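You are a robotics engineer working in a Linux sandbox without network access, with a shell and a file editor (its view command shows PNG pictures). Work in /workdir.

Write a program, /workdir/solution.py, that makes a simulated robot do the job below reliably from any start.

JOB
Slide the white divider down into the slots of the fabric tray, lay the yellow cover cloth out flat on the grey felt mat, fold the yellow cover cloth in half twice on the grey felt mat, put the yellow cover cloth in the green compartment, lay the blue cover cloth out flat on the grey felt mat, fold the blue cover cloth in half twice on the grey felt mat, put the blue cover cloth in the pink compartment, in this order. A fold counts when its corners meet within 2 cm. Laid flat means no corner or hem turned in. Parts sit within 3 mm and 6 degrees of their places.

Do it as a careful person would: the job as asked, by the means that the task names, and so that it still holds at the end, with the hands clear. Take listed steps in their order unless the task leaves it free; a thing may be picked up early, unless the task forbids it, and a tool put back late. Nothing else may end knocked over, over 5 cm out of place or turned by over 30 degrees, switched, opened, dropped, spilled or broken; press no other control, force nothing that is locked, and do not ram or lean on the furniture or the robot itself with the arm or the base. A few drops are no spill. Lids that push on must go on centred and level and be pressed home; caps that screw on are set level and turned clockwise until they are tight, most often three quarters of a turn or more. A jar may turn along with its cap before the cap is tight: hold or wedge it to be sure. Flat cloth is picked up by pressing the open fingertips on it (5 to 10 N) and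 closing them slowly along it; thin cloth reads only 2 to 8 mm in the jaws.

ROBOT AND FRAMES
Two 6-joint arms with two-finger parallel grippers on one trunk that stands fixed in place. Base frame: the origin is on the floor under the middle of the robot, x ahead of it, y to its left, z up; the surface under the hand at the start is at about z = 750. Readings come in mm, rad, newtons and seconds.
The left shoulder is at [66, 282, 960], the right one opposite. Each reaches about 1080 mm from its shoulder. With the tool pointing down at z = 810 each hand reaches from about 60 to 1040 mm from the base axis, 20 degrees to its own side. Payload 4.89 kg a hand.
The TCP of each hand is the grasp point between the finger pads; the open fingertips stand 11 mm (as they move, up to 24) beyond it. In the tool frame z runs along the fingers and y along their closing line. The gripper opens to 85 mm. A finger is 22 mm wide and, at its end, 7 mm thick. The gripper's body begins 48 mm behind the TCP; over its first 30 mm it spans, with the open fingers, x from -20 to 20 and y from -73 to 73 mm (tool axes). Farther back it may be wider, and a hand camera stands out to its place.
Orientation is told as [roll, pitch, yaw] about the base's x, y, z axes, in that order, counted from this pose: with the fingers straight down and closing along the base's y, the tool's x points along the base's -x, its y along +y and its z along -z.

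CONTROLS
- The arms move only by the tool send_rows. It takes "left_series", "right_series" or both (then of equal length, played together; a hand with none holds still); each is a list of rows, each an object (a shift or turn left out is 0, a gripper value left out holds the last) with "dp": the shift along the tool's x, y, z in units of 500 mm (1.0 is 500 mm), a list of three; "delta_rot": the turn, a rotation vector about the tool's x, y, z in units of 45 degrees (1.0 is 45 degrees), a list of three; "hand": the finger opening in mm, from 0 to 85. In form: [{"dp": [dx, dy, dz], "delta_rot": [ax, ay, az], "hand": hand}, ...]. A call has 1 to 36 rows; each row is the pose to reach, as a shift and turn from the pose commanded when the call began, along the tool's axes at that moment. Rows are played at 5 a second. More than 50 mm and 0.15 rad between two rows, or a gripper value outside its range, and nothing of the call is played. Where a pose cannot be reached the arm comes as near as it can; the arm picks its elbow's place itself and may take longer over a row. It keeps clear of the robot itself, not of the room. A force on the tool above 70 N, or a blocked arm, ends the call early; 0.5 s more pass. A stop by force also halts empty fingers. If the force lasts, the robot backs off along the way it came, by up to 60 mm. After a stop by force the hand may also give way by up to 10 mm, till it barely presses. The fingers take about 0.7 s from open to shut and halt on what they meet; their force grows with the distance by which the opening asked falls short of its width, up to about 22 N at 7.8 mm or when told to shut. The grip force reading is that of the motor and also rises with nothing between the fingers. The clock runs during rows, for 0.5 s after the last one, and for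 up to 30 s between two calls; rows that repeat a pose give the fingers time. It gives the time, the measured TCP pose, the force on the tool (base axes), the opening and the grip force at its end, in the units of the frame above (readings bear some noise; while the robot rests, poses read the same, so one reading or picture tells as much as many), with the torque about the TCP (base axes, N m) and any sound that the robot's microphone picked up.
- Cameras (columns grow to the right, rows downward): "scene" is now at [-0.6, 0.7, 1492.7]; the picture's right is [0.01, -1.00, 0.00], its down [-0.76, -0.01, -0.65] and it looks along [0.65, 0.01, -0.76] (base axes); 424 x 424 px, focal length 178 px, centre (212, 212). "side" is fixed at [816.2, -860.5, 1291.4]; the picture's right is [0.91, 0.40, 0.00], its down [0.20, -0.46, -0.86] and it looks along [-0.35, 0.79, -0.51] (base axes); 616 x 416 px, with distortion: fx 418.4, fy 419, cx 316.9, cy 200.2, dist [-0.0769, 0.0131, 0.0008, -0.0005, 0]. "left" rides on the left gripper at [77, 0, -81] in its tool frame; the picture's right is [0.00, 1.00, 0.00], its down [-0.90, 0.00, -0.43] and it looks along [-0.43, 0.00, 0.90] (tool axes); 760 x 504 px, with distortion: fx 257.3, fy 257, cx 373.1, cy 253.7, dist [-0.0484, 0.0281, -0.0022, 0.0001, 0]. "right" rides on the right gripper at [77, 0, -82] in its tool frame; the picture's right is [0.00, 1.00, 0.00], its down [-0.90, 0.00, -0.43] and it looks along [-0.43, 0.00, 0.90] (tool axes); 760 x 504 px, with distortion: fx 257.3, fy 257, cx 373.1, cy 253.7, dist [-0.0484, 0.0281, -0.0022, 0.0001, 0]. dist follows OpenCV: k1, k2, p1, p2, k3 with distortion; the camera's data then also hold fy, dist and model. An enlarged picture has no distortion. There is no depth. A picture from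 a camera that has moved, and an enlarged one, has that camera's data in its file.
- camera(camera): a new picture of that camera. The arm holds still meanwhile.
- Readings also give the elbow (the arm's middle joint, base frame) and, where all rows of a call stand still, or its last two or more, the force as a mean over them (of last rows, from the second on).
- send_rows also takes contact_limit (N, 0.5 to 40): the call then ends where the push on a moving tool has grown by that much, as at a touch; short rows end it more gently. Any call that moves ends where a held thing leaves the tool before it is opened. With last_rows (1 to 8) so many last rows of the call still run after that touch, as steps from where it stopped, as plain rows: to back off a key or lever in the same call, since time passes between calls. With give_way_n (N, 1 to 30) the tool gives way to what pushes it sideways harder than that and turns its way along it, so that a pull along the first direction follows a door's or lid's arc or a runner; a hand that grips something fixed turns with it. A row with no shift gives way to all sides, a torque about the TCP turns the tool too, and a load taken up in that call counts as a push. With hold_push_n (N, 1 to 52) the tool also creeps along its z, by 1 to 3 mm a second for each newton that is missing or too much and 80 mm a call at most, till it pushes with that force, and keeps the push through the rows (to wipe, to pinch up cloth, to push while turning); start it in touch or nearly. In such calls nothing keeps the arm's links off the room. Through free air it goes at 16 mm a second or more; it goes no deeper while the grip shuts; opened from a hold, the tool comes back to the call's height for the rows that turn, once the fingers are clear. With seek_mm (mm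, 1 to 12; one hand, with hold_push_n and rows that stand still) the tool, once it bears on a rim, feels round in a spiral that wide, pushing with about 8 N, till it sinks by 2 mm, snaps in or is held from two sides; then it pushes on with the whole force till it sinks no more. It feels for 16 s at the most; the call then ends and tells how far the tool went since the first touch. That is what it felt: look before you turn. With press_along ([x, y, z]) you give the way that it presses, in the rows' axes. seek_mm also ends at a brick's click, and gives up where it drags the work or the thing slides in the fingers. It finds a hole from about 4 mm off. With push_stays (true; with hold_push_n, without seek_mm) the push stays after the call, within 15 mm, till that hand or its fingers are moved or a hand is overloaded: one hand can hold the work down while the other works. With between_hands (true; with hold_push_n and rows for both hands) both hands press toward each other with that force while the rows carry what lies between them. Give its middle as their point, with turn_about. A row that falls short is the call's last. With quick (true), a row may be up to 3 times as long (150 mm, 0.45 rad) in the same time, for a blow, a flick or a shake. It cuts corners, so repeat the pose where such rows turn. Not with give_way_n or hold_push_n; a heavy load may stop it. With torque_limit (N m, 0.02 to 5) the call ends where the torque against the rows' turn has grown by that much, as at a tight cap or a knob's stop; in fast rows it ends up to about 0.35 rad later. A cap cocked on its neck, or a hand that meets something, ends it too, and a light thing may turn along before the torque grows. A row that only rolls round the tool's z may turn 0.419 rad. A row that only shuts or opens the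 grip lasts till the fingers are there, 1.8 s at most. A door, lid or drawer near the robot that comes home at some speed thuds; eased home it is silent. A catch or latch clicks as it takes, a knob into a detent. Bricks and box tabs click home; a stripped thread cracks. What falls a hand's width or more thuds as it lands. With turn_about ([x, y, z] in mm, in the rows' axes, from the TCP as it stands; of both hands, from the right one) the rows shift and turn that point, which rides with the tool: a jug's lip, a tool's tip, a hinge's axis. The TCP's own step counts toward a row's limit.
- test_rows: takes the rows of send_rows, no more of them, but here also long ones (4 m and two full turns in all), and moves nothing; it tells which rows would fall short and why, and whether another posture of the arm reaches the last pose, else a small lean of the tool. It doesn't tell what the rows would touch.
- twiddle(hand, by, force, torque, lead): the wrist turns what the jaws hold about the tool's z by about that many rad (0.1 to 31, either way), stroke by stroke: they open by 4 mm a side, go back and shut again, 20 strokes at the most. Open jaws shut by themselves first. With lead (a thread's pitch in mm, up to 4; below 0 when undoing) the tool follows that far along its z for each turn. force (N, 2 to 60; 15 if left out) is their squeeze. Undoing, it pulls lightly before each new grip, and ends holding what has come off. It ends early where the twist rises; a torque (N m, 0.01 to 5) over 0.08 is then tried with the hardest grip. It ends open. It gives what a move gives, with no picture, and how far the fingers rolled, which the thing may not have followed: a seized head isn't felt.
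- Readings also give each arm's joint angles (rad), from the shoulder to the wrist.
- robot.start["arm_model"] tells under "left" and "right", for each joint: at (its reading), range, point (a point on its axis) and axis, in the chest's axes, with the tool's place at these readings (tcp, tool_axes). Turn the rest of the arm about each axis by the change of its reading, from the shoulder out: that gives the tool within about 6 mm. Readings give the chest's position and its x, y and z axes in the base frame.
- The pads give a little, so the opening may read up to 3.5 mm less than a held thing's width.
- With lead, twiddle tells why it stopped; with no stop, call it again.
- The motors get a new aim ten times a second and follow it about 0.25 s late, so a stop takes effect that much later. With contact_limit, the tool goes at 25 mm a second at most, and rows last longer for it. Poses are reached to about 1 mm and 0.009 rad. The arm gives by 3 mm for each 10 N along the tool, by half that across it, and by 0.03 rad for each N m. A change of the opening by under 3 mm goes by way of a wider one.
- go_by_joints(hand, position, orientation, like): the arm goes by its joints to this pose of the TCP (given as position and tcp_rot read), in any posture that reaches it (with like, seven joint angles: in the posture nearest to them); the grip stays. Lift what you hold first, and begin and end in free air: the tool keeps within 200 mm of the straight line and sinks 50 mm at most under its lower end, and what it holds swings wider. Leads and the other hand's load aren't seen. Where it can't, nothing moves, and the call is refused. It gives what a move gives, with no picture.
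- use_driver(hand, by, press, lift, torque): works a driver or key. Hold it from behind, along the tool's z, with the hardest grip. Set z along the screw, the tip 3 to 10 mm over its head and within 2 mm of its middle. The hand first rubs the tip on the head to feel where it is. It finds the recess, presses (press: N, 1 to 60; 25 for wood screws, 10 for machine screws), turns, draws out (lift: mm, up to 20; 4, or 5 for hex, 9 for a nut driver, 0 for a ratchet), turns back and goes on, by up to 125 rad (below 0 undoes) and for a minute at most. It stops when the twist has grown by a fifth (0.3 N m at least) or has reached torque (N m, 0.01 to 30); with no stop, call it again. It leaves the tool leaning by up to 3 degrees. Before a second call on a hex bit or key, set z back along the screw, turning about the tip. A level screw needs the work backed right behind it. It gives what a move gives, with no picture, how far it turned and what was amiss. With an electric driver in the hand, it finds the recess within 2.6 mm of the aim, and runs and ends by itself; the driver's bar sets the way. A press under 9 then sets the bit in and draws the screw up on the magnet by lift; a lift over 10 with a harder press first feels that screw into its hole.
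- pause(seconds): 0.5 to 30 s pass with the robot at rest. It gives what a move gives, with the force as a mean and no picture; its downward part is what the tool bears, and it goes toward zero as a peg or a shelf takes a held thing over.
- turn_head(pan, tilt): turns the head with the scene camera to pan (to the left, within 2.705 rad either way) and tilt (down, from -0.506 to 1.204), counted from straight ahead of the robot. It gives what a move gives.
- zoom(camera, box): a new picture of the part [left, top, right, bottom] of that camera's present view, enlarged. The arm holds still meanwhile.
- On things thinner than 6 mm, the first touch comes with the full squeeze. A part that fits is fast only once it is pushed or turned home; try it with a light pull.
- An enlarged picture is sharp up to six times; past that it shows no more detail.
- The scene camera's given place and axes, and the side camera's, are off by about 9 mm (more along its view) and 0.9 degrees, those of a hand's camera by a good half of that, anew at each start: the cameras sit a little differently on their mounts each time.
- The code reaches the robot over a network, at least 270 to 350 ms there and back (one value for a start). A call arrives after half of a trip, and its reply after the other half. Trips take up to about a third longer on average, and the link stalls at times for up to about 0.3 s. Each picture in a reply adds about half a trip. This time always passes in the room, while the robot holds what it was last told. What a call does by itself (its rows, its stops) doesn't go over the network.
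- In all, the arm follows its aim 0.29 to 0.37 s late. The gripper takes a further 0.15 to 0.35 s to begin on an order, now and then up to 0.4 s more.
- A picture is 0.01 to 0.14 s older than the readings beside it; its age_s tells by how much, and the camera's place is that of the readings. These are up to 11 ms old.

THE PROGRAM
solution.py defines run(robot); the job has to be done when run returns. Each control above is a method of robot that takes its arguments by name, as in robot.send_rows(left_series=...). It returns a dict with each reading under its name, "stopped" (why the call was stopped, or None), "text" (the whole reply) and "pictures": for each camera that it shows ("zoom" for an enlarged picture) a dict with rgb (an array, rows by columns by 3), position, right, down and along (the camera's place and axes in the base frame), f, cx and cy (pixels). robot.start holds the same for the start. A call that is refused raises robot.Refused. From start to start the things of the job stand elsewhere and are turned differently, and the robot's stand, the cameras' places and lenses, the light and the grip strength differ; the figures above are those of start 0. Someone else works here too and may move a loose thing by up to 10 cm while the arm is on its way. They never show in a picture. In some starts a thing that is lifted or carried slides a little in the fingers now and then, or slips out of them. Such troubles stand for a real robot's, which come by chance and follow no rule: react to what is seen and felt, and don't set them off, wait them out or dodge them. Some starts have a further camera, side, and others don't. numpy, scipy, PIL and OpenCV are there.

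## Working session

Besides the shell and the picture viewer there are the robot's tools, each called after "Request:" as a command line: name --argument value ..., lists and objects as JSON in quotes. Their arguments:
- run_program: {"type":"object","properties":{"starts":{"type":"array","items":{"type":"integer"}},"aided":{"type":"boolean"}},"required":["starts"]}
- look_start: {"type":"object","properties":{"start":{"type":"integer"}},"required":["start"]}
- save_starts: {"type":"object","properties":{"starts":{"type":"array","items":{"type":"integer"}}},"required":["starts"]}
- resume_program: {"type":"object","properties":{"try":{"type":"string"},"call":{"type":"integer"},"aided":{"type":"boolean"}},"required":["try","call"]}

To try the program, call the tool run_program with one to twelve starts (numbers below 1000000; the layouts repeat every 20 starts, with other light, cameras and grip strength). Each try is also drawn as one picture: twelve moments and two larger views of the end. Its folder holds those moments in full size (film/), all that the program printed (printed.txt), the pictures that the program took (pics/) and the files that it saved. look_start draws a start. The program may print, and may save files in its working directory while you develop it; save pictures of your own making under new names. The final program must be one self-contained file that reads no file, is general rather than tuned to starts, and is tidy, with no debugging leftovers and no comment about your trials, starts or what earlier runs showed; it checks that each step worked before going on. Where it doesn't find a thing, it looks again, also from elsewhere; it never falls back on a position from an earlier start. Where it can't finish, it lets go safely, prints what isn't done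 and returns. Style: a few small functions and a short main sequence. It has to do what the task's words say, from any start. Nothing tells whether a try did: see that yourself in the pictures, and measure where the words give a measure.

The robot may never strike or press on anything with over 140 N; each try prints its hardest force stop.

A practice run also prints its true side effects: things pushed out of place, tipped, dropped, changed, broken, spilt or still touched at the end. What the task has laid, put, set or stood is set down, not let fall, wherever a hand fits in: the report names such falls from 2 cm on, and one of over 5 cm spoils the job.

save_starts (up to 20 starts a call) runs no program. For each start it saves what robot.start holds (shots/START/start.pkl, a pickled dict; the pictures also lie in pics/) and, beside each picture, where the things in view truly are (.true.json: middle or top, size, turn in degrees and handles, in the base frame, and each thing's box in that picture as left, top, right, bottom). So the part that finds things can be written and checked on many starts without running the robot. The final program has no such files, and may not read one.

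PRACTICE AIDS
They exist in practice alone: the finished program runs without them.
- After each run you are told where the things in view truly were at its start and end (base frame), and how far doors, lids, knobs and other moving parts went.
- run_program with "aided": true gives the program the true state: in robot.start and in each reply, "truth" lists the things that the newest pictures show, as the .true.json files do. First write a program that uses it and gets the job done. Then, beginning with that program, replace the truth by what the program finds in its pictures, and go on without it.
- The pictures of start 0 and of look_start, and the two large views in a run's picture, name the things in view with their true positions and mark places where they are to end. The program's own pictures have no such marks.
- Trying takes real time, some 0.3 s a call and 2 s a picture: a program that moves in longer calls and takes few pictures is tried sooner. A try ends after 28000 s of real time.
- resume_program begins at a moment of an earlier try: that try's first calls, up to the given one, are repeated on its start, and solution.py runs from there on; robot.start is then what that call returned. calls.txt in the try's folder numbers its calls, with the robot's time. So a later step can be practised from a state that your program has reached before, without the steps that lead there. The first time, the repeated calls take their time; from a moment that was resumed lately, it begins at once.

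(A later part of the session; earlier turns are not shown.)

```bash
cd /workdir; cat src/30_divider.py src/40_cloth.py
```

```text
# ---------------------------------------------------------------- the tray and the divider

FLOOR_COLOURS = {"green": Colour(125, 45, 0.07, 0.6), "pink": Colour(338, 27, 0.07, 0.6)}
WOOD = Colour(29, 13, 0.27, 0.8)
FLOOR_SIZE = np.array([174.0, 171.0])
FLOOR_PLACES = {"green": 89.5, "pink": -89.5}
FLOOR_Z = TABLE.z + 7
TRAY_SIZE = np.array([364.0, 188.0])
STAND_SIZE = np.array([90.0, 40.0])
STAND_Z = TABLE.z + 20
DIVIDER_LENGTH = 174.0
DIVIDER_TOP = TABLE.z + 52
GRIP_ABOVE_TOP = 4.0
DIVIDER_GRIP_Z = DIVIDER_TOP + GRIP_ABOVE_TOP


def floor_of(tray, compartment):
    return Box(tray.point([FLOOR_PLACES[compartment], 0]), FLOOR_SIZE, tray.yaw, FLOOR_Z)


def tray_in(view, region, step, tolerance, known):
    """The tray by its two floors; one will do if it is known which way round the tray stands."""
    plan = Plan(view, region._replace(z=FLOOR_Z), step)
    floors = {name: floor for name, colour in FLOOR_COLOURS.items()
              if (floor := best_box(plan, [plan.mask(colour)], FLOOR_SIZE, 5, tolerance))}
    if len(floors) < (1 if known else 2):
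        return None
    first, *second = floors.values()
    yaw = bearing(first.centre - second[0].centre) if second else first.facing(known.yaw).yaw
    centre = np.mean([floor.centre - FLOOR_PLACES[name] * heading(yaw) for name, floor in floors.items()], axis=0)
    return Box(centre, TRAY_SIZE, yaw, FLOOR_Z)


def find_tray(eyes, known=None):
    """The tray, looked for first where it was last seen or else to the right of the mat."""
    return eyes.measure("tray", lambda view: tray_in(view, TABLE, 2.0, 0.25, known),
                        lambda view, near: tray_in(view, square(near, 480, FLOOR_Z), 0.7, 0.05, known),
                        140, eyes.mat.point([0, -300]), known)


def stand_in(view, tray, region, step, tolerance):
    """The patch of wood, with bare table or the tray all round it, that is most like the stand."""
    plan = Plan(view, region._replace(z=STAND_Z), step)
    at_tray = tray.outside(plan.grid) < 10
    bare = binary_opening((plan.sat < WOOD.palest) & (plan.val > 0.2), iterations=2)
    wood = plan.mask(WOOD) & (plan.val > 0.18) & ~at_tray & binary_fill_holes(bare | at_tray)
    stand = best_box(plan, [wood], STAND_SIZE - [0, 8], 13, tolerance=0.7)
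    return stand if stand and distance(stand.size, STAND_SIZE) < tolerance else None


def find_stand(eyes, tray):
    """The stand in which the divider waits."""
    return eyes.measure("divider's stand", lambda view: stand_in(view, tray, TABLE, 2.0, np.inf),
                        lambda view, near: stand_in(view, tray, square(near, 300, STAND_Z), 0.5, 4.0),
                        110, tray.centre + 160 * unit(tray.centre - eyes.mat.centre))


def take_divider(arms, eyes, hand, tray):
    for _ in range(4):
        stand = find_stand(eyes, tray)
        grasp = Pose(xyz(stand.centre, DIVIDER_GRIP_Z), aim(wrap(stand.yaw, 180)), 40)
        arms.move_exactly({hand: grasp.shifted(35 * UP)})
        with suppress(Mishap):
            if not arms.move({hand: grasp}, speed=25, contact_limit=5):
                arms.move({hand: Pose(grip=0)}, rest=3)
                arms.move({hand: Pose(grasp.pos + 50 * UP)}, speed=80)
                if arms.holds(hand):
                    return
        arms.let_go([hand], 40)
    raise Failed("the divider could not be picked up")


def held_offset(arms, eyes, hand, slot):
    """How far the held divider's middle is from the fingers, seen by its end against the dark mat."""
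    end_way = -heading(slot.angles[2])
    spot = eyes.mat.point(np.clip(eyes.mat.local(slot.pos[:2]), -MAT_SIZE / 2 + 30, MAT_SIZE / 2 - 30))
    arms.move({hand: Pose(xyz(spot - end_way * DIVIDER_LENGTH / 2, slot.pos[2] + 50), slot.angles)}, speed=150, rest=2)
    view, tcp = eyes.zoom(hand, [223, 0, 523, 200]), arms.pose(hand).pos
    starts, z = tcp[:2] + end_way * DIVIDER_LENGTH / 2 + np.outer([-1, 0, 1], across(end_way)), tcp[2] - GRIP_ABOVE_TOP
    reach = max((reach for reach in range(4, 17) if view.shows(starts + reach * end_way, z)), default=3)
    ends, drops = steps_along(view, starts, end_way, z, reach, lambda rgb: -brightening(rgb))
    if not arms.holds(hand) or not len(ends) or np.median(drops) < 0.008:
        raise Failed("the divider is no longer in the hand")
    return end_way * np.median((ends - starts.mean(0)) @ end_way)


def slide_in(arms, hand, slot):
    """Lowers the divider at the slot, then round about it, until it goes all the way down."""
    along = heading(slot.angles[2])
    for lengthwise, sideways in ((0, 0), (2, 0), (-2, 0), (0, 2.5), (0, -2.5), (4, 0), (-4, 0)):
        pose = slot.shifted(xyz(lengthwise * along + sideways * across(along), 0))
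        arms.move_exactly({hand: pose.shifted(42 * UP)})
        arms.move({hand: pose.shifted(-4 * UP)}, speed=20, contact_limit=5)
        if arms.pose(hand).pos[2] < slot.pos[2] + 15:
            return True
        arms.move({hand: Pose(xyz(arms.commanded[hand].pos, slot.pos[2] + 46))}, speed=50)
    return False


def divider_is_home(arms, hand, slot):
    """Feels for the divider's top edge with the shut fingertips."""
    top = tips_at(slot.pos[:2], DIVIDER_TOP, slot.angles)
    arms.move({hand: top.shifted(35 * UP)}, rest=2)
    arms.move({hand: top.shifted(10 * UP)}, speed=60)
    touched = arms.move({hand: top.shifted(-6 * UP)}, speed=12, contact_limit=5)
    height = arms.pose(hand).pos[2] - top.pos[2]
    arms.move({hand: top.shifted(70 * UP)})
    return touched and abs(height) < 3


def slot_of(tray, mat):
    """The pose of the hand that holds the divider at home in the tray."""
    return Pose(xyz(tray.centre, DIVIDER_GRIP_Z), aim(wrap(tray.yaw + 90, 180, bearing(tray.centre - mat.centre))))


def fit_divider(arms, eyes):
    """Slides the divider into its slots; gives the tray."""
    tray = find_tray(eyes)
    hand, slot = hand_for(tray.centre), slot_of(tray, eyes.mat)
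    take_divider(arms, eyes, hand, tray)
    for _ in range(3):
        if slide_in(arms, hand, slot.shifted(-xyz(held_offset(arms, eyes, hand, slot), 0))):
            arms.let_go([hand])
            tray = find_tray(eyes, tray)
            if divider_is_home(arms, hand, slot_of(tray, eyes.mat)):
                return tray
            break
    raise Failed("the divider did not go down into the slots")


# ---------------------------------------------------------------- seeing a cloth

CLOTH_COLOURS = {"yellow": Colour(55, 18, 0.41, 1.01), "blue": Colour(217, 25, 0.26, 1.01)}
CLOTH_SIDE = 277.0
TUCKED = 7.0
Corner = namedtuple("Corner", "tip inward angle bend index")


def cloth_in(view, colour, region, step=1.0):
    """The outline of the largest patch of that colour and of a cloth's size, a point each millimetre."""
    plan = Plan(view, region, step)
    found = [ring for ring in plan.outlines(plan.mask(CLOTH_COLOURS[colour]), closing=9, opening=3)
             if 9000 < area(ring) and Box.around(ring, 0).size[0] < 1.6 * CLOTH_SIDE]
    if not found:
        return None
    ring = gaussian_filter1d(found[0], 1.0, axis=0, mode="wrap")
    ring = np.vstack([ring, ring[:1]])
    run = np.r_[0, np.cumsum(distance(ring[1:], ring[:-1]))]
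    return np.transpose([np.interp(np.arange(0, run[-1]), run, ring[:, k]) for k in (0, 1)])


def find_cloth(eyes, colour, near=None, z=None):
    """The cloth's whole outline, seen from straight above."""
    z = z or eyes.mat.z + 2
    for _ in range(4):
        if near is None:
            near = eyes.search(lambda view: cloth_in(view, colour, TABLE.sized(560, 1080), 3.0),
                               f"{colour} cloth", eyes.mat.point([0, 300])).mean(0)
        view = eyes.look(near)
        outline = cloth_in(view, colour, square(near, 640, z))
        if outline is not None and view.shows(outline, z):
            return outline
        near = None if outline is None else Box.around(outline, z).centre
    raise Failed(f"the {colour} cloth could not be seen whole")


def side_from(outline, index, way):
    """Direction of the outline as it leaves a point, and how far it strays from a line."""
    points = outline[(index + way * np.arange(5, 36)) % len(outline)]
    centred = points - points.mean(0)
    direction = np.linalg.svd(centred)[2][0]
    direction *= np.sign(direction @ (points[-1] - points[0]))
    return direction, np.std(centred @ across(direction))


def corners_of(outline):
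    """The outline's outward corners."""
    ahead, behind = np.roll(outline, -14, 0) - outline, np.roll(outline, 14, 0) - outline
    angles = (bearing(behind.T) - bearing(ahead.T)) % 360
    corners = []
    for index in np.flatnonzero((angles < 145) & (angles == minimum_filter1d(angles, 25, mode="wrap"))):
        (first, bend_a), (second, bend_b) = (side_from(outline, index, way) for way in (1, -1))
        angle = (bearing(second) - bearing(first)) % 360
        if angle < 150:
            inward = heading(bearing(first) + angle / 2)
            corners.append(Corner(outline[index] - inward, inward, angle, max(bend_a, bend_b), index))
    return corners


def trueness(corner):
    """Near 1 for what looks like one of the cloth's own corners lying free."""
    width = 22 if corner.angle > 88 else 60
    return np.exp(-((corner.angle - 88) / width) ** 2 - (corner.bend / 3.0) ** 2)


def meeting_point(first, second):
    """Where the straight lines through two sets of points meet."""
    normals = [np.linalg.svd(points - points.mean(0), full_matrices=False)[2][1] for points in (first, second)]
    return np.linalg.solve(normals, [normal @ points.mean(0) for normal, points in zip(normals, (first, second))])


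def quad_of(outline):
    """The four places where a spread cloth's edges would meet if its corners lay flat, anticlockwise."""
    count = len(outline)
    tips = [distance(outline, corner).argmin() for corner in Box.around(outline, 0).corners]
    return np.array([meeting_point(*(outline[(tip + way * np.arange(45, 150)) % count] for way in (1, -1)))
                     for tip in tips])


def shortfalls(outline, corners):
    """How far the outline stays from each of these corners."""
    return distance(corners[:, None], outline).min(1)


def openness(outline):
    return area(outline) / CLOTH_SIDE ** 2


def lies_flat(outline, mat):
    """Whether the outline is the cloth's full square, with all four corners out, wholly on the mat."""
    if not 0.955 < openness(outline) < 1.06 or mat.outside(outline).max() > -3:
        return False
    quad = quad_of(outline)
    return distance(quad, np.roll(quad, 1, 0)).min() > CLOTH_SIDE - 14 and shortfalls(outline, quad).max() < TUCKED


# ---------------------------------------------------------------- pinching

CORNER_PINCHES = ((16.0, 60.0), (21.0, 62.0), (26.0, 60.0))
TOP_LAYER_PINCH = (42.0, 36.0)
THICK_GRIP = 3.6
RELEASE_HEIGHT = 25.0
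HAND_PARTS = np.array([[0, 0, 52], [0, 45, 28], [0, -45, 28], [88, 0, 32], [-45, 0, 25]], float)


def level_of(xy, mat, tray):
    """The height of a cloth that lies at this place."""
    return FLOOR_Z + 12 if tray.outside(xy) < 0 else mat.z + 2 if mat.outside(xy) < 0 else TABLE.z + 1


def footprint(pose):
    """The corners of the patch that the open fingertips cover."""
    return Box(pose.pos[:2], np.array([22, pose.grip + 14]), pose.angles[2], 0).corners


def clear_of_walls(pose, tray):
    return (tray.outside(footprint(pose)).min() > 12
            or any(floor_of(tray, name).outside(footprint(pose)).max() < -10 for name in FLOOR_PLACES))


def hands_clear(poses):
    """Whether two upright hands in these poses, with their cameras, keep apart."""
    left, right = (pose.pos[:2] + HAND_PARTS[:, :2] @ tool_axes(pose.angles)[:2, :2].T for pose in poses.values())
    return (distance(left[:, None], right) - HAND_PARTS[:, 2:] - HAND_PARTS[:, 2]).min() > 10


def corner_pose(corner, mat, tray, near_yaw, pinch_size):
    """Open fingers to both sides of the corner, set deeper if the mat's edge would lie between them."""
    depth, opening = pinch_size
    angles = aim(wrap(bearing(corner.inward), 180, near_yaw))
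    poses = [tips_at(xy, level_of(xy, mat, tray) + 2, angles, width)
             for deeper, width in ((0, opening), (6, 0.75 * opening), (14, 0.7 * opening), (22, 0.7 * opening))
             for xy in [corner.tip + (depth + deeper) * corner.inward]]
    return next((pose for pose in poses if abs(np.sign(mat.outside(footprint(pose))).sum()) == 4), poses[0])


def gather(arms, poses, final=0.0):
    """Presses the open fingertips on the cloth at these poses and shuts them slowly."""
    arms.move(raised(poses, 80))
    arms.move_exactly(raised(poses, 25), 1.5)
    arms.move(poses, speed=100)
    down = -tool_axes(next(iter(poses.values())).angles)[2]
    for _ in range(3):
        widest = max(arms.opening(hand) for hand in poses)
        shares = [1, 1, 1, *np.arange(widest - 10, 19, -10) / widest, 0, 0]
        rows = {hand: [arms.commanded[hand]._replace(grip=np.clip(share * arms.opening(hand), final, 85))
                       for share in shares] for hand in poses}
        if not arms.play(rows, hold_push_n=7.5, press_along=down.tolist()):
            return


def pinch(arms, poses, lift=45.0):
    """Pinches the cloth up at these poses and lifts it a little."""
    gather(arms, poses)
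    arms.move({hand: pose.shifted(lift * UP)._replace(grip=0) for hand, pose in poses.items()}, speed=100, rest=2)
    if not all(map(arms.holds, poses)):
        raise Mishap("a pinch did not take")


def draw_out(arms, mat, hand, turn=0.0):
    """Lets the cloth hang from one hand and trails it across the mat; gives the place where it was let go."""
    way = unit([1.0, -OUTWARD[hand]])
    now = arms.commanded[hand]
    angles = aim(np.clip(now.angles[2] + turn, -YAW_LIMIT, YAW_LIMIT))
    end = tips_at(mat.centre + 170 * way, mat.z + RELEASE_HEIGHT, angles)
    top = end.shifted(xyz(-385 * way, 365))
    arms.move({hand: Pose(xyz(now.pos + 0.2 * (top.pos - now.pos), max(now.pos[2], mat.z + 220)))},
              {hand: top, other(hand): parked(other(hand))}, rest=4)
    arms.move({hand: end}, speed=120, rest=1)
    arms.let_go([hand])
    return end.pos[:2]


def set_down(arms, mat):
    """Lays down whatever cloth the hands still hold and takes them clear."""
    holding = [hand for hand in HANDS if arms.holds(hand)]
    height = max((arms.pose(hand).pos[2] - tip_reach(0) - mat.z for hand in holding), default=0)
    kept = holding[:1] if height > 70 else []
    if 25 < height <= 70:
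        arms.move(raised({hand: arms.commanded[hand] for hand in holding}, 25 - height), speed=100)
    arms.let_go([hand for hand in HANDS if hand not in kept])
    for hand in kept:
        arms.move({other(hand): parked(other(hand))})
        draw_out(arms, mat, hand)
    arms.park()


# ---------------------------------------------------------------- laying a cloth flat

def draw(arms, mat, tray, corners, pinch_size):
    """Draws the cloth out by the first corner within reach; gives the place of a doubtful grip."""
    for corner in corners:
        for hand in (hand_for(corner.tip), other(hand_for(corner.tip))):
            turn = wrap(-45 * OUTWARD[hand] - bearing(-corner.inward))
            start = {hand: corner_pose(corner, mat, tray, np.clip(-turn / 2, -45, 45), pinch_size)}
            if clear_of_walls(start[hand], tray) and arms.can_reach(raised(start, 100), start):
                arms.move({other(hand): parked(other(hand))})
                pinch(arms, start)
                doubtful = arms.opening(hand) > THICK_GRIP or pinch_size == TOP_LAYER_PINCH
                return [draw_out(arms, mat, hand, turn)][:doubtful]
    raise Failed("no corner of the cloth is within reach")


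def abreast(mat, x, gap, height, angles):
    return {hand: tips_at((x, mat.centre[1] + OUTWARD[hand] * gap / 2), mat.z + height, angles[hand]) for hand in HANDS}


def swing(starts, ends, steps=4):
    """Stages on which the hands rise and circle each other at a steady distance."""
    (middle, line), (goal, _) = (((poses["left"].pos + poses["right"].pos) / 2, poses["left"].pos - poses["right"].pos)
                                 for poses in (starts, ends))
    turn, gap = wrap(90 - bearing(line)), np.linalg.norm(line[:2]) - 8
    return [{hand: Pose(xyz(middle[:2] + t * (goal - middle)[:2]
                            + OUTWARD[hand] * gap / 2 * heading(bearing(line) + t * turn),
                            middle[2] + np.sqrt(t) * (goal - middle)[2]), starts[hand].angles + aim(t * turn), 0)
             for hand in HANDS} for t in np.linspace(0, 1, steps + 1)[1:]]


def plan_spread(arms, mat, tray, pair, middle, pinch_size, over=False):
    """How both hands can take a pair of corners: their poses, the way up, the way to trail; or None."""
    pair = sorted(pair, key=lambda corner: -corner.tip[1])
    for left, right in (pair, pair[::-1]):
        line = left.tip - right.tip
        turn, way = wrap(90 - bearing(line)), np.sign(across(line) @ (middle - left.tip)) * (-1 if over else 1)
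        starts = {hand: corner_pose(corner, mat, tray, -turn / 2, pinch_size)
                  for hand, corner in zip(HANDS, (left, right))}
        tops = abreast(mat, mat.centre[0] - 180 * way, 0, 296, {hand: aim() for hand in HANDS})
        rise = swing(starts, tops, 2 if abs(turn) < 25 else 4)
        if (abs(turn) < 100 and hands_clear(starts) and all(clear_of_walls(pose, tray) for pose in starts.values())
                and arms.can_reach(raised(starts, 80), starts, *rise)):
            return starts, rise, way
    return None


def stretch(arms):
    """Parts the hands until the cloth between them is nearly taut; gives their distance."""
    start = dict(arms.commanded)
    steps = np.arange(2.5, max(340 - distance(start["left"].pos, start["right"].pos), 10) / 2, 2.5)
    arms.play({hand: [start[hand].shifted([0, OUTWARD[hand] * step, 0]) for step in steps] for hand in HANDS},
              contact_limit=1.5)
    return distance(arms.commanded["left"].pos, arms.commanded["right"].pos)


def spread(arms, mat, starts, rise, way):
    """Lifts the cloth by two corners, pulls it taut and trails it onto the mat; gives doubtful places."""
    pinch(arms, starts)
    thick = [hand for hand in HANDS if arms.opening(hand) > THICK_GRIP]
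    arms.move(*rise, rest=3)
    gap = stretch(arms)
    ends = abreast(mat, mat.centre[0] + way * (CLOTH_SIDE / 2 - 10), gap - 6, RELEASE_HEIGHT,
                   {hand: pose.angles for hand, pose in rise[-1].items()})
    arms.move(ends, speed=110, rest=1)
    arms.let_go(HANDS)
    return [ends[hand].pos[:2] for hand in (thick if 235 < gap < 295 else HANDS)]


def pair_merit(outline, a, b):
    """How much two corners look like the ends of one of the cloth's edges."""
    span = distance(a.tip, b.tip)
    along = min((a.index - b.index) % len(outline), (b.index - a.index) % len(outline))
    if not 170 < span < 1.1 * CLOTH_SIDE:
        return -np.inf
    return (min(span / CLOTH_SIDE, 1) + 0.5 * np.exp(-((along - CLOTH_SIDE) / 30) ** 2)
            + 0.2 * abs(a.tip[1] - b.tip[1]) / span)


def unfold(arms, mat, tray, outline, doubts, chance, pinch_size, afresh):
    """Spreads the cloth by two corners if it can, else draws it out by one; gives the doubtful places."""
    corners, middle = corners_of(outline), outline.mean(0)
    worth = {corner.index: trueness(corner) + 0.1 * chance.random()
             - 0.7 * any(distance(corner.tip, place) < 50 for place in doubts) for corner in corners}
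    pairs = sorted(((pair_merit(outline, a, b) + worth[a.index] + worth[b.index], (a, b))
                    for a, b in itertools.combinations(corners, 2)), key=lambda entry: -entry[0])
    if not afresh and mat.outside(middle) < 0 and openness(outline) > 0.3:
        for merit, pair in pairs:
            plan = merit > 1.7 and plan_spread(arms, mat, tray, pair, middle, pinch_size)
            if plan:
                return spread(arms, mat, *plan)
    anywhere = [Corner(middle - pinch_size[0] * heading(yaw), heading(yaw), 180, 0, 0) for yaw in (0, 90)]
    return draw(arms, mat, tray, sorted(corners, key=lambda corner: -worth[corner.index]) + anywhere, pinch_size)


def squared(quad, mat):
    """The corners of the fully spread cloth, on the mat, that lie nearest to these."""
    spokes = (quad - quad.mean(0)) @ [1, 1j]
    yaw = np.degrees(np.angle(spokes @ (-1j) ** np.arange(4)))
    corners = mat.local(quad.mean(0) + (CLOTH_SIDE + 3) / np.sqrt(2) * heading(yaw + 90 * np.arange(4)).T)
    room = mat.size / 2 - 12
    return mat.point(corners - np.maximum(corners.max(0) - room, 0) - np.minimum(corners.min(0) + room, 0))


def rub(arms, starts, ends):
    """Presses the shut fingertips on the cloth and drags it from the starts to the ends."""
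    length = max(distance(starts[hand].pos, ends[hand].pos) for hand in starts)
    arms.play({hand: [pose.shifted(share * (ends[hand].pos - pose.pos)) for share in (0, 0, 0, *eased(length / 6), 1)]
               for hand, pose in starts.items()}, hold_push_n=3.5)


def tip_of(outline, inward):
    """The middle of the outline's farthest part, against that direction."""
    depths = outline @ inward
    return outline[depths < depths.min() + 2.5].mean(0) - 1.2 * inward


def smooth(arms, mat, outline, diagonal):
    """Presses two opposite corners and draws them apart; a tip that is turned over is drawn on until it unrolls."""
    quad = quad_of(outline)
    goals, short = squared(quad, mat), np.minimum(shortfalls(outline, quad), 30)
    overs, landings, starts, ends = {}, {}, {}, {}
    for hand, i in zip(HANDS, sorted((diagonal, diagonal + 2), key=lambda i: -quad[i, 1])):
        inward = unit(quad.mean(0) - quad[i])
        tip, angles = tip_of(outline, inward), aim(wrap(bearing(inward), 180))
        overs[hand], landings[hand], starts[hand] = (tips_at(tip + depth * inward, mat.z + height, angles)
                                                     for depth, height in ((0, 60), (0, 20), (9, 4)))
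        ends[hand] = tips_at(goals[i] + (9 - UNROLL * max(short[i] - 3, 0)) * inward, mat.z + 4, angles)
    arms.move(overs, landings)
    arms.move(starts, speed=50)
    rub(arms, starts, ends)
    arms.move(raised(arms.commanded, 55))


UNROLL = 1.5


def worth_smoothing(outline, mat, before):
    """Whether strokes may flatten the cloth, given how open it was before each of the last ones."""
    share = openness(outline)
    if share < 0.8 or mat.outside(outline).max() > 8 or len(before) > 3:
        return False
    tucked = shortfalls(outline, quad_of(outline)).max() > TUCKED - 1
    return not before or share > 0.88 and (tucked or share > before[-1] + 0.02)


def lay_flat(arms, eyes, tray, colour, near=None, folded=False):
    """Works on the cloth until it is seen to lie flat on the mat; gives its outline."""
    mat, chance = eyes.mat, np.random.default_rng(0)
    doubts, history, smoothed, misses = [], [], [], 0
    for _ in range(60):
        outline = find_cloth(eyes, colour, near)
        share, near = openness(outline), outline.mean(0)
        if lies_flat(outline, mat):
            return outline
        try:
            if worth_smoothing(outline, mat, smoothed):
                smoothed.append(share)
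                smooth(arms, mat, outline, untuck=len(smoothed) > 1)
                continue
            history.append(share)
            afresh = share < 0.9 and len(history) > 3 and max(history[-3:]) < max(history[:-3]) + 0.1
            top_only = folded or afresh and share < 0.6 and chance.random() < 0.5
            history, smoothed = [] if afresh else history, []
            doubts = unfold(arms, mat, tray, outline, doubts, chance,
                            TOP_LAYER_PINCH if top_only else CORNER_PINCHES[misses % 3], afresh or folded)
            near, folded, misses = mat.centre, False, max(misses - 1, 0)
        except Mishap:
            set_down(arms, mat)
            misses += 1
    raise Failed(f"the {colour} cloth could not be laid flat")
```

```bash
cd /workdir; cat src/50_fold.py src/60_main.py; cat dev/hooks.py dev/all.py dev/t.sh dev/build.sh dev/restore.py
```

```text
# ---------------------------------------------------------------- folding and stowing

HALF_SIDE = CLOTH_SIDE / 2
MIDDLE_OPENING = 40.0
END_PINCH = (20.0, 64.0)
STACK_PINCH = (25.0, 70.0)
END_LEAN = 16.0
LAYING_HEIGHT = 16.0
BEYOND = 0.0


def edge_point(outline, start, way):
    """Where the outline is met on the way out from a point within it."""
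    ahead = outline[(outline - start) @ way > 0]
    near_line = ahead[np.abs((ahead - start) @ across(way)) < 25]
    return start + way * np.median((near_line - start) @ way)


def is_rectangle(outline, size, mat):
    """Whether the outline is a rectangle of about that size on the mat, with no layer far astray."""
    excess = np.sort(Box.around(outline, mat.z).size) - np.sort(size)
    return (excess.min() > -12 and excess.max() < 16 and mat.outside(outline).max() < 0
            and shortfalls(outline, fit_box(outline, mat.z).corners).max() < 13)


def trail(arms, ends, way, rise):
    """Lifts hanging cloth that high over these poses, brushes its hems backward and lays it down on a slope."""
    runs, rises = np.cumsum([0, 15, 1.1 * (rise - 37), 110]), [0, 1, rise - 35, rise]

    def back(run):
        return {hand: pose.shifted(xyz(-run * way, np.interp(run, runs, rises))) for hand, pose in ends.items()}

    top = raised(back(runs[-1]), 12)
    arms.move({hand: Pose(xyz(arms.commanded[hand].pos, pose.pos[2])) for hand, pose in top.items()}, speed=100)
    arms.move(top, back(runs[-1]), speed=120, rest=3)
    arms.follow([back(runs[-1] * (1 - share)) for share in eased(runs[-1] / 14)])


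def fold_once(arms, eyes, colour, outline):
    """Lifts the cloth by its middle line and lays it down halved, with its open edge to the left."""
    mat, quad = eyes.mat, quad_of(outline)
    near, *_, far = sorted((quad + np.roll(quad, 1, 0)) / 2, key=lambda middle: middle[0])
    line, way = unit(far - near), heading(-90)
    starts = {hand: tips_at(edge_point(outline, (near + far) / 2, side * line) - 13 * side * line,
                            mat.z + 4, aim(bearing(line)), MIDDLE_OPENING) for hand, side in OUTWARD.items()}
    pinch(arms, starts)
    span = distance(starts["left"].pos, starts["right"].pos) - 2
    trail(arms, {hand: tips_at(mat.centre + 95 * way + [side * span / 2, 0], mat.z + 14, aim())
                 for hand, side in OUTWARD.items()}, way, HALF_SIDE - MIDDLE_OPENING / 2 - 7)
    arms.let_go(HANDS, 22)
    outline = find_cloth(eyes, colour, mat.centre)
    if not is_rectangle(outline, (CLOTH_SIDE, HALF_SIDE), mat):
        raise Mishap("the first fold came out askew")
    return outline


def inward_for(hand, yaw):
    """The way into folded cloth from that hand's corner of its near end."""
    return heading(yaw - 45 * OUTWARD[hand])


def near_corner(outline, hand, yaw):
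    return outline[np.argmin(outline @ inward_for(hand, yaw))]


def holding_end(left, span, yaw, z):
    """Both hands, leaning apart, on the near end of folded cloth; left is the place of the left fingertips."""
    return {hand: tips_at(left - (hand == "right") * span * heading(yaw + 90), z,
                          aim(bearing(inward_for(hand, yaw)), -END_LEAN)) for hand in HANDS}


def take_end(arms, mat, outline, pinch_size):
    """Pinches all layers at both corners of the folded cloth's near end; gives the hands' distance."""
    (depth, opening), yaw = pinch_size, fit_box(outline, mat.z).facing(0).yaw
    left, right = (near_corner(outline, hand, yaw) + depth * inward_for(hand, yaw) for hand in HANDS)
    holds = holding_end(left, distance(left, right), bearing(left - right) - 90, mat.z + 9)
    arms.move({"right": holds["right"].shifted([0, -110, 110])})
    pinch(arms, {"left": tips_at(left, mat.z + 5, aim(holds["left"].angles[2]), opening)}, lift=4)
    arms.move({"left": holds["left"]}, speed=40)
    pinch(arms, {"right": tips_at(right + 4 * inward_for("right", yaw), mat.z + 8, holds["right"].angles, opening)}, lift=4)
    if not arms.holds("left"):
        raise Mishap("a pinch did not take")
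    return distance(left, right)


def take_end_surely(arms, eyes, colour, outline, pinch_size):
    for _ in range(3):
        try:
            return take_end(arms, eyes.mat, outline, pinch_size)
        except Mishap:
            set_down(arms, eyes.mat)
            outline = find_cloth(eyes, colour, eyes.mat.centre)
    raise Mishap("the end of the folded cloth could not be taken")


def corner_below(arms, eyes, hand, colour):
    """The near corner of the cloth that lies below a hand, as that hand's camera sees it."""
    plan = Plan(eyes.wide(hand), square(arms.pose(hand).pos[:2], 260, eyes.mat.z + 4))
    for outline in plan.outlines(plan.mask(CLOTH_COLOURS[colour]), closing=5, opening=3)[:1]:
        return near_corner(outline, hand, 0)
    raise Mishap("the lower half of the cloth is not in sight")


def pat(arms, hand, tip, inward, z):
    """Presses the loose corners down on each other."""
    over, above, on = ({hand: tips_at(tip + depth * inward, z + height, aim(bearing(inward)))}
                       for depth, height in ((30, 90), (28, 36), (14, 14)))
    arms.move({**over, other(hand): parked(other(hand))})
    arms.move(above, on, speed=80)
    arms.follow([on] * 7, hold_push_n=8)
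    arms.move(over)


def fold_again(arms, eyes, colour, outline):
    """Lifts the halved cloth by one end, lays the other end down and draws the held end back over it."""
    mat, depth = eyes.mat, END_PINCH[0]
    span = take_end_surely(arms, eyes, colour, outline, END_PINCH)
    grip = mat.centre + [-75, span / 2]

    def over(run, height, yaw=0.0):
        return holding_end(grip + run * heading(yaw), span, yaw, mat.z + height)

    trail(arms, over(200, 90), heading(0), CLOTH_SIDE - 95)
    probe(arms, eyes, "trailed")
    arms.move(over(150, 90), over(100, 84), over(55, 58), speed=80, rest=2)
    left, right = (corner_below(arms, eyes, hand, colour) for hand in HANDS)
    probe(arms, eyes, "measured")
    yaw = np.clip(bearing(left - right) - 90, -12, 12)
    grip = left + (depth - BEYOND) * inward_for("left", yaw)
    arms.move(over(15, 34, yaw), over(0, LAYING_HEIGHT, yaw), speed=50, rest=2)
    probe(arms, eyes, "laid")
    arms.let_go(HANDS, 24)
    outline = find_cloth(eyes, colour, mat.centre)
    pat(arms, "left", near_corner(outline, "left", yaw), inward_for("left", yaw), mat.z)
    outline = find_cloth(eyes, colour, mat.centre)
    if not is_rectangle(outline, (HALF_SIDE, HALF_SIDE), mat):
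        raise Mishap("the second fold came out askew")
    return outline


def probe(arms, eyes, tag):
    pass


def stow(arms, eyes, colour, outline, floor):
    """Carries the folded cloth by its loose end and lays it into the compartment."""
    span = take_end_surely(arms, eyes, colour, outline, STACK_PINCH)
    yaw = floor.facing(0).yaw
    hang = HALF_SIDE - STACK_PINCH[0] / np.sqrt(2)
    grip = floor.centre + (HALF_SIDE / 2 - hang - 3) * heading(yaw) + span / 2 * heading(yaw + 90)

    def over(run, height):
        return holding_end(grip + run * heading(yaw), span, yaw, FLOOR_Z + height)

    clear = raised(arms.commanded, hang + 60)
    arms.move({hand: pose.shifted([90, 0, 0]) for hand, pose in clear.items()}, over(hang - 8, hang + 70), speed=110, rest=3)
    arms.move(over(hang - 8, hang + 6), speed=80, rest=1)
    probe(arms, eyes, "hanging")
    arms.follow([over((hang - 8) * (1 - t), 18 + (hang - 12) * (1 - t) * (1 + 0.4 * t)) for t in eased(12)])
    arms.let_go(HANDS, 24)
    outline = find_cloth(eyes, colour, floor.centre, FLOOR_Z + 10)
    pat(arms, "right", near_corner(outline, "left", yaw), inward_for("left", yaw), FLOOR_Z)
    outline = find_cloth(eyes, colour, floor.centre, FLOOR_Z + 10)
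    if floor.outside(outline).max() > 12 or area(outline) < 0.7 * HALF_SIDE ** 2:
        raise Mishap("the cloth does not lie in its compartment")


def put_away(arms, eyes, tray, colour, compartment):
    """Flattens, folds and stows one cloth, beginning again wherever a step has not worked; gives the tray."""
    for attempt in range(6):
        outline = lay_flat(arms, eyes, tray, colour, eyes.mat.centre if attempt else None, folded=attempt > 0)
        try:
            outline = fold_once(arms, eyes, colour, outline)
            outline = fold_again(arms, eyes, colour, outline)
            tray = find_tray(eyes, tray)
            stow(arms, eyes, colour, outline, floor_of(tray, compartment))
            return tray
        except Mishap:
            set_down(arms, eyes.mat)
    raise Failed(f"the {colour} cloth could not be folded and stowed")


# ---------------------------------------------------------------- the job

CLOTHS = {"yellow": "green", "blue": "pink"}


def give_up(arms):
    """Sets down what the hands hold, where they stand, and takes them clear."""
    with suppress(Mishap):
        for hand in filter(arms.holds, HANDS):
            arms.move({hand: Pose(xyz(arms.commanded[hand].pos, TABLE.z + 35))}, speed=60, contact_limit=4)
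    with suppress(Mishap):
        arms.let_go(HANDS)
        arms.park()


def run(robot):
    arms = Arms(robot)
    to_do = ["divider in the tray"] + [f"{colour} cloth in the {name} compartment" for colour, name in CLOTHS.items()]
    try:
        eyes = Eyes(arms)
        tray = fit_divider(arms, eyes)
        to_do.pop(0)
        for colour, compartment in CLOTHS.items():
            tray = put_away(arms, eyes, tray, colour, compartment)
            to_do.pop(0)
        arms.park()
    except (Failed, Mishap, robot.Refused) as trouble:
        give_up(arms)
        print(f"Stopped: {trouble}. Not done: {'; '.join(to_do) or 'nothing'}.")

# ======================= development only =======================
import os, time, pickle, json, functools
_T0 = time.time()
_LOG = open("log.txt", "w", buffering=1)
_S = dict(now=0, n=0, reply=None, view=None, pic=0, step="")


def log(*a):
    print(f"{_S['now']:5.0f} #{_S['n']}", *a, file=_LOG)


def start_no():
    return int(os.getcwd().rsplit("start", 1)[1].split("_")[0])


def run_no():
    return int(os.path.basename(os.getcwd()).split("_")[0])


def truth(name):
    for t in (_S["reply"] or {}).get("truth") or []:
        if t["name"].startswith(name):
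            return t


class Logged:
    """Robot wrapper that logs every stop and refusal."""
    def __init__(self, robot):
        self._r = robot; self.start = robot.start; self.Refused = robot.Refused
    def __getattr__(self, name):
        f = getattr(self._r, name)
        def call(**kw):
            _S["n"] += 1
            r = f(**kw)
            _S["now"] = r.get("time", _S["now"])
            if name in ("zoom", "camera"):
                _S["reply"] = r
            if name != "test_rows":
                extra = [l for l in r["text"].split("\n") if not l.startswith(("time", "left_", "right_", "chest", "head", "left joints", "right joints"))]
                if r.get("stopped") or (extra and name not in ("camera", "zoom")):
                    txt = ' | '.join(extra)
                    if "as much as was asked" not in txt and (r.get("stopped") or not txt.startswith("stops so far") or "|" in txt):
                        log(f"!! {txt[:120]} w={r['left_grip_width']},{r['right_grip_width']}")
            return r
        return call


def guarded(fn):
    def run(robot):
        import traceback
        try:
            fn(Logged(robot))
            log("END")
        except Exception:
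            log("EXC", traceback.format_exc())
    return run


def picture(view, region, tag, marks=(), tc=None, size=460):
    plan = Plan(view, region, region.size[0] / size)
    im = np.ascontiguousarray(np.clip(plan.rgb, 0, 255).astype(np.uint8)[:size, :size, ::-1])
    def px(p):
        q = (region.local(p) + region.size / 2) / plan.step
        return int(round(q[1])), int(round(q[0]))
    for c in marks:
        cv2.line(im, px(c.tip), px(c.tip + 16 * c.inward), (255, 255, 0), 1)
        cv2.putText(im, f"{trueness(c):.1f}", px(c.tip - 14 * c.inward + [3, -10]), 0, 0.45, (255, 255, 0), 1)
    for i, p in enumerate([] if tc is None else tc):
        cv2.circle(im, px(p[:2]), 4, (255, 0, 255), 1)
    _S["pic"] += 1
    cv2.putText(im, f"{start_no()}.{_S['pic']} {tag}", (4, 20), 0, 0.7, (0, 0, 255), 2)
    cv2.imwrite(f"v{_S['pic']:02d}.jpg", im, [cv2.IMWRITE_JPEG_QUALITY, 93])


def wrapped(name, after=None, before=None, owner=None):
    fn = getattr(owner, name) if owner else globals()[name]
    @functools.wraps(fn)
    def w(*a, **k):
        if before: before(*a, **k)
        r = fn(*a, **k)
        if after: after(r, *a, **k)
        return r
    setattr(owner, name, w) if owner else globals().__setitem__(name, w)


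def rnd(x, n=0):
    return str(np.round(x, n).astype(int if n == 0 else float).tolist()).replace(" ", "")


def _seen(o, eyes, colour, near=None, z=None):
    t = truth(colour); tc = None if t is None else np.array(t["own_corners"])
    box = fit_box(o, 0); A = area(o) / CLOTH_SIDE ** 2; step = _S["step"]
    msg = f"SEEN v{_S['pic'] + 1} {colour} after {step} A={A:.2f}"
    if A > 0.8:
        q = quad_of(o); msg += f" sh{rnd(distance(q[:, None], o).min(1))} {rnd(distance(q, np.roll(q, 1, 0)))}"
    elif step in ("fold1", "fold2", "stow"):
        msg += f" box{rnd(box.size)} around{rnd(Box.around(o, 0).size)} short{rnd(shortfalls(o, box.corners))} dent{box.outside(o).min():.0f}"
    if t:
        D = distance(tc[:, None], tc)
        msg += f" | open {t['lies_open']} top {t['top_z']:.0f}"
        if step == "fold1": msg += f" GAPS {rnd(np.sort(np.diag(np.roll(D, 1, 1)))[:2])}"
        elif step in ("fold2", "stow"): msg += f" SPREAD {D.max():.0f} flat{distance(tc[:, None, :2], tc[:, :2]).max():.0f} {rnd(tc - [*tc[:, :2].mean(0), 750])}"
        elif A > 0.8:
            q = quad_of(o); order = distance(q[:, None], tc[:, :2]).argmin(1)
            msg += f" err{rnd(distance(q, tc[order, :2]))} z{rnd(tc[order, 2] - 754)}"
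    log(msg)
    small = step in ("fold2", "stow") and A < 0.35
    region = square(o.mean(0), 240, 756) if small else square(eyes.mat.centre if eyes.mat.outside(o.mean(0)) < 0 else o.mean(0), 460, 756)
    picture(_S["view"], region, f"{step} {A:.2f}", [] if step in ("fold1", "fold2", "stow") else corners_of(o), tc)
    with open(f"v{_S['pic']:02d}.pkl", "wb") as f:
        pickle.dump(dict(o=o, tc=tc, step=step, colour=colour), f)


def _step(tag):
    return lambda *a, **k: _S.update(step=tag)


def tried(name, tag=None):
    fn = globals()[name]
    @functools.wraps(fn)
    def w(*a, **k):
        if tag: _S["step"] = tag
        if _S["now"] > LIMIT: raise Failed("dev time limit")
        try:
            r = fn(*a, **k)
        except Mishap as e:
            log("MISHAP", name, str(e)[:70], "w", a[0].opening("left"), a[0].opening("right"))
            if tag in ("fold1", "fold2", "stow"): log("RESULT", tag, False)
            raise
        if tag in ("fold1", "fold2", "stow"): log("RESULT", tag, True)
        return r
    globals()[name] = w


def _pinched(ok, arms, poses, *a, **k):
    log("PINCH", _S["step"], *[f"{h[0]}{rnd(p.pos[:2])}y{p.angles[2]:.0f}o{p.grip:.0f} w{arms.opening(h)} g{arms.readings[h + '_grasp_force']:.0f}" for h, p in poses.items()])


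LIMIT = 1e9
wrapped("zoom", lambda v, *a, **k: _S.update(view=v), owner=Eyes)
wrapped("find_cloth", _seen)
wrapped("pinch", _pinched)
wrapped("stretch", lambda g, arms: log(f"STRETCH {g:.0f} w", arms.opening("left"), arms.opening("right")))
for _n, _t in (("draw", "draw"), ("smooth", "iron"), ("spread", "spread"), ("fold_once", "fold1"), ("fold_again", "fold2"), ("stow", "stow")):
    tried(_n, _t)
tried("take_end")
wrapped("lay_flat", before=_step("start"), after=lambda *a, **k: log("FLAT"))
wrapped("find_tray", lambda t, eyes, *a: log("TRAY", rnd(t.centre, 1), round(t.yaw, 2), "mat", rnd(eyes.mat.centre, 1), round(eyes.mat.z, 1), "true", (truth("fabric") or {}).get("centre")))
wrapped("find_stand", lambda s, *a: log("STAND", rnd(s.centre, 1), round(s.yaw, 1), rnd(s.size, 1), "true", [(truth("white") or {}).get(k) for k in ("centre", "yaw")]))
wrapped("held_offset", lambda o, arms, *a: log("OFFSET", rnd(o, 1), "w", arms.opening("right")))
wrapped("slide_in", lambda r, arms, hand, slot: log("SLID", r, rnd(arms.pose(hand).pos - slot.pos, 1), arms.readings[hand + "_contact_force"]))
wrapped("divider_is_home", lambda r, *a: log("HOME", r))
wrapped("give_up", before=lambda *a: log("GIVEUP", __import__("traceback").format_exc()[-400:].replace("\n", " | ")))


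def _followed(r, arms, rows, **k):
    if k.get("hold_push_n") == 8:
        log("PAT z", [round(arms.pose(h).pos[2] - tip_reach(0) - 754, 1) for h in rows[0]])


wrapped("follow", _followed, owner=Arms)


def keep(view, tag):
    im = np.ascontiguousarray(view.rgb[..., ::-1]); h, w = im.shape[:2]; m = min(h, w)
    im = cv2.resize(im[(h - m) // 2:(h + m) // 2, (w - m) // 2:(w + m) // 2], (460, 460))
    _S["pic"] += 1
    cv2.putText(im, f"{start_no()}.{_S['pic']} {tag}", (4, 20), 0, 0.7, (0, 0, 255), 2)
    cv2.imwrite(f"v{_S['pic']:02d}.jpg", im)


def probe(arms, eyes, tag):
    keep(eyes.zoom("left", [123, 40, 623, 440]), tag)
    t = truth(_S["colour"]); tip = fingertips(arms.pose("left")._replace(grip=0))
    log("PROBE", tag, "tip", rnd(tip), t and rnd(np.array(t["own_corners"]) - [*tip[:2], 754]), "w", arms.opening("left"), arms.opening("right"))


wrapped("find_cloth", before=lambda eyes, colour, *a: _S.update(colour=colour))
wrapped("corner_below", lambda c, arms, eyes, hand, colour: log("BELOW", hand, rnd(c - fingertips(arms.pose("left")._replace(grip=0))[:2])))

LIMIT = 1300
run = guarded(run)
#!/bin/bash
# t.sh FILE 'dict(...), dict(...)' : one parameter set for each of the next runs
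cd /workdir; N=$(ls runs | tail -1 | cut -c1-3); echo "BASE = $((10#$N + 1))
PARAMS = [$2]" > dev/p.py; dev/build.sh dev/restore.py dev/h0.py dev/$1.py dev/p.py
#!/bin/bash
cd /workdir; cat src/[1-8]*.py dev/hooks.py "$@" > solution.py; python3 -m py_compile solution.py

import glob
from PIL import Image

def load_picture(path):
    d = json.load(open(path[:-3] + "json")); d["rgb"] = np.asarray(Image.open(path).convert("RGB"))
    return d

def restored_eyes(arms, run):
    folder = f"/workdir/runs/{run}"
    eyes = Eyes.__new__(Eyes); eyes.arms, eyes.robot = arms, arms and arms.robot
    cache = folder + "/eyes.pkl"
    if not os.path.exists(cache):
        mat = find_mat(View(load_picture(folder + "/pics/000_scene.png"))); mounts, gains = {}, {}
        for hand in HANDS:
            pics = [load_picture(f) for f in sorted(glob.glob(f"{folder}/pics/*_{hand}.png"))[1:6]]
            mounts[hand], mat = fit_mount(pics, mat)
            grey = np.median(Plan(View(pics[-1], mounts[hand]), mat.sized(300, 300), step=4.0).rgb.reshape(-1, 3), axis=0)
            gains[hand] = grey.mean() / grey
        pickle.dump((mounts, gains, tuple(mat)), open(cache, "wb"))
    eyes.mounts, eyes.gains, mat = pickle.load(open(cache, "rb")); eyes.mat = Box(*mat)
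    eyes.scene = View(load_picture(folder + "/pics/000_scene.png")); eyes.mounts["scene"] = np.zeros(6); eyes.gains["scene"] = grey_gains(eyes.scene, eyes.mat)
    return eyes


def snap(arms, camera, box, tag):
    im = np.ascontiguousarray(np.asarray(arms.robot.zoom(camera=camera, box=list(box))["pictures"]["zoom"]["rgb"])[..., ::-1])
    h, w = im.shape[:2]; m = min(h, w)
    im = cv2.resize(im[(h - m) // 2:(h + m) // 2, (w - m) // 2:(w + m) // 2], (460, 460))
    _S["pic"] += 1
    cv2.putText(im, f"{start_no()}.{_S['pic']} {tag}", (4, 20), 0, 0.7, (0, 0, 255), 2)
    cv2.imwrite(f"v{_S['pic']:02d}.jpg", im)


def side_snap(arms, point, half, tag):
    if "side" not in _S:
        _S["side"] = View(load_picture(glob.glob(f"/workdir/runs/03*_start{start_no()}/pics/000_side.png")[0]))
    v = _S["side"]; c = v.pixels(np.array(point, float)); r = half * v.focal[0] / distance(point, v.pos)
    snap(arms, "side", [int(c[0] - 1.48 * r), int(c[1] - r), int(c[0] + 1.48 * r), int(c[1] + r)], tag)


def saved_outline(run, number):
    return pickle.load(open(f"/workdir/runs/{run}/v{number:02d}.pkl", "rb"))["o"]
```

```bash
cd /workdir; diff old/src_0020/40_cloth.py src/40_cloth.py; cat dev/h0.py dev/u4.py; cat dev/brief.py; nproc; ls runs | tail -20
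```

```text
5c5
< CLOTH_COLOURS = {"yellow": Colour(48, 12, 0.42, 1.01), "blue": Colour(217, 25, 0.26, 1.01)}
---
> CLOTH_COLOURS = {"yellow": Colour(55, 18, 0.41, 1.01), "blue": Colour(217, 25, 0.26, 1.01)}
221c221
< def plan_spread(arms, mat, tray, pair, middle, pinch_size):
---
> def plan_spread(arms, mat, tray, pair, middle, pinch_size, over=False):
226c226
<         turn, way = wrap(90 - bearing(line)), np.sign(across(line) @ (middle - left.tip))
---
>         turn, way = wrap(90 - bearing(line)), np.sign(across(line) @ (middle - left.tip)) * (-1 if over else 1)
297c297
<     arms.play({hand: [pose.shifted(share * (ends[hand].pos - pose.pos)) for share in (0, 0, 0, *eased(length / 7), 1)]
---
>     arms.play({hand: [pose.shifted(share * (ends[hand].pos - pose.pos)) for share in (0, 0, 0, *eased(length / 6), 1)]
301,302c301,308
< def smooth(arms, mat, outline, untuck):
<     """Strokes the corners outward, two at a time; tips that are tucked under are first dragged inward."""
---
> def tip_of(outline, inward):
>     """The middle of the outline's farthest part, against that direction."""
>     depths = outline @ inward
>     return outline[depths < depths.min() + 2.5].mean(0) - 1.2 * inward
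> 
> 
> def smooth(arms, mat, outline, diagonal):
>     """Presses two opposite corners and draws them apart; a tip that is turned over is drawn on until it unrolls."""
304,323c310,324
<     goals, short = squared(quad, mat), np.minimum(shortfalls(outline, quad), 35)
<     ways = np.array([unit(quad.mean(0) - corner) for corner in quad])
<     drags = np.where((short > TUCKED - 1) & untuck, 14 + 1.2 * np.maximum(short, 8), 0)
<     depths = np.where(drags > 0, 23 + np.maximum(short, 8), 42)
<     for pair in np.argsort(quad[:, 0]).reshape(2, 2):
<         index = dict(zip(HANDS, pair[np.argsort(-quad[pair, 1])]))
< 
<         def tips(corners, depth, height, hands=HANDS):
<             places = corners + np.reshape(depth, (-1, 1)) * ways
<             return {hand: tips_at(places[i], mat.z + height, aim(wrap(bearing(ways[i]), 180)))
<                     for hand, i in index.items() if hand in hands}
< 
<         arms.move(tips(quad, depths, 60))
<         tucked = [hand for hand, i in index.items() if drags[i]]
<         if tucked:
<             arms.move(tips(quad, depths, 4, tucked), speed=80)
<             rub(arms, tips(quad, depths, 4, tucked), tips(quad, depths + drags, 4, tucked))
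<         arms.move(tips(quad, depths + drags, 10), tips(quad, 11 + drags, 4), speed=70)
<         rub(arms, tips(quad, 11 + drags, 4), tips(goals, 11, 4))
<         arms.move(raised(arms.commanded, 55))
---
>     goals, short = squared(quad, mat), np.minimum(shortfalls(outline, quad), 30)
>     overs, landings, starts, ends = {}, {}, {}, {}
>     for hand, i in zip(HANDS, sorted((diagonal, diagonal + 2), key=lambda i: -quad[i, 1])):
>         inward = unit(quad.mean(0) - quad[i])
>         tip, angles = tip_of(outline, inward), aim(wrap(bearing(inward), 180))
>         overs[hand], landings[hand], starts[hand] = (tips_at(tip + depth * inward, mat.z + height, angles)
>                                                      for depth, height in ((0, 60), (0, 20), (9, 4)))
>         ends[hand] = tips_at(goals[i] + (9 - UNROLL * max(short[i] - 3, 0)) * inward, mat.z + 4, angles)
>     arms.move(overs, landings)
>     arms.move(starts, speed=50)
>     rub(arms, starts, ends)
>     arms.move(raised(arms.commanded, 55))
> 
> 
> UNROLL = 1.5

STATES = {2: ("049_start2", "035_start2", 1)}
def half_state(arms):
    k = start_no()
    if k in STATES and not globals().get("USE059"):
        run_, eyes_run, n = STATES[k]
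    else:
        run_ = eyes_run = f"059_start{k}"
        n = [int(re.search(r"SEEN v(\d+)", l).group(1)) for l in open(f"/workdir/runs/{run_}/log.txt") if "after fold1" in l][0]
    d = pickle.load(open(f"/workdir/runs/{run_}/v{n:02d}.pkl", "rb"))
    _S["colour"] = d["colour"]
    return restored_eyes(arms, eyes_run), d["colour"], d["o"], d["tc"]

def tell(arms, tag, hand="left", box=(213, 130, 533, 400), pic=True):
    if pic: snap(arms, hand, box, tag)
    else: arms.robot.zoom(camera=hand, box=[100, 30, 660, 400])
    t = truth(_S["colour"])
    tip = fingertips(arms.pose("left")._replace(grip=0))
    log("CORNERS", tag, "tip", rnd(tip - [625, 0, 754]), t and rnd(np.array(t["own_corners"]) - [625, 0, 754]), "w", arms.opening("left"), arms.opening("right"))

@guarded
def run(robot):
    P = PARAMS[run_no() - BASE]; log("PARAMS", P)
    arms = Arms(robot); eyes = restored_eyes(arms, "093_start31"); mat = eyes.mat; colour = _S["colour"] = "yellow"
    tray = Box(np.array([633.4, -314.8]), TRAY_SIZE, 0.2, FLOOR_Z)
    outline = saved_outline("093_start31", 5)
    cs = sorted(corners_of(outline), key=lambda c: -c.tip[0])[:2]
    spread(arms, mat, *plan_spread(arms, mat, tray, cs, outline.mean(0), CORNER_PINCHES[0], True))
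    for k in range(7):
        outline = find_cloth(eyes, colour, mat.centre)
        quad = quad_of(outline); short = shortfalls(outline, quad)
        if lies_flat(outline, mat) and short.max() < 5: break
        defect = [392 - distance(quad[i], quad[i + 2]) + short[i] + short[i + 2] for i in (0, 1)]
        smooth(arms, mat, outline, int(np.argmax(defect)))
    else:
        return
    outline = fold_once(arms, eyes, colour, outline)
    outline = fold_again(arms, eyes, colour, outline)
    stow(arms, eyes, colour, outline, floor_of(tray, "green"))
import sys, re, glob
for d in sorted(glob.glob(f'runs/{sys.argv[1]}_start*')):
    if len(sys.argv)>2 and d.split('start')[1] not in sys.argv[2:]: continue
    out=[]
    for l in open(d+'/log.txt'):
        m=re.search(r'SEEN v(\d+) (\w+) after (\w*) A=([\d.]+)(.*)',l)
        if m:
            v,c,st,A,rest=m.groups(); A=int(float(A)*100+.5)
            if st=='start': out.append(f'\n  {l[:5].strip()}s {c[0]} v{v}:{A}')
            elif st in('draw','spread','iron'):
                sh=re.search(r'sh\[([\d,]+)\]',rest)
                out.append(f'{st[0]}{A}'+(f"/{max(map(int,sh.group(1).split(',')))}" if sh and A>88 else ''))
            else:
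                g=re.search(r'GAPS (\S+)|SPREAD (\d+) flat(\d+)',rest); a=re.search(r'around(\S+) short(\S+)',rest)
                out.append(f'{st}(v{v} {a.group(1)+a.group(2) if a else A} {g.group(0).replace("SPREAD ","S").replace("GAPS ","G") if g else ""})')
        elif 'MISHAP' in l: out.append('!'+l.split('MISHAP')[1].split(' w ')[0].strip().replace('a pinch did not take','miss').replace('a grip was lost','lost')[:38]+'!')
        elif 'FLAT' in l: out.append('FLAT')
    print(d[9:],' '.join(out))
2
092_start20
092_start21
092_start22
092_start23
093_start24
093_start25
093_start26
093_start27
093_start28
093_start29
093_start30
093_start31
093_start32
093_start33
093_start34
093_start35
094_start31
095_start31
096_start31
097_start31
```

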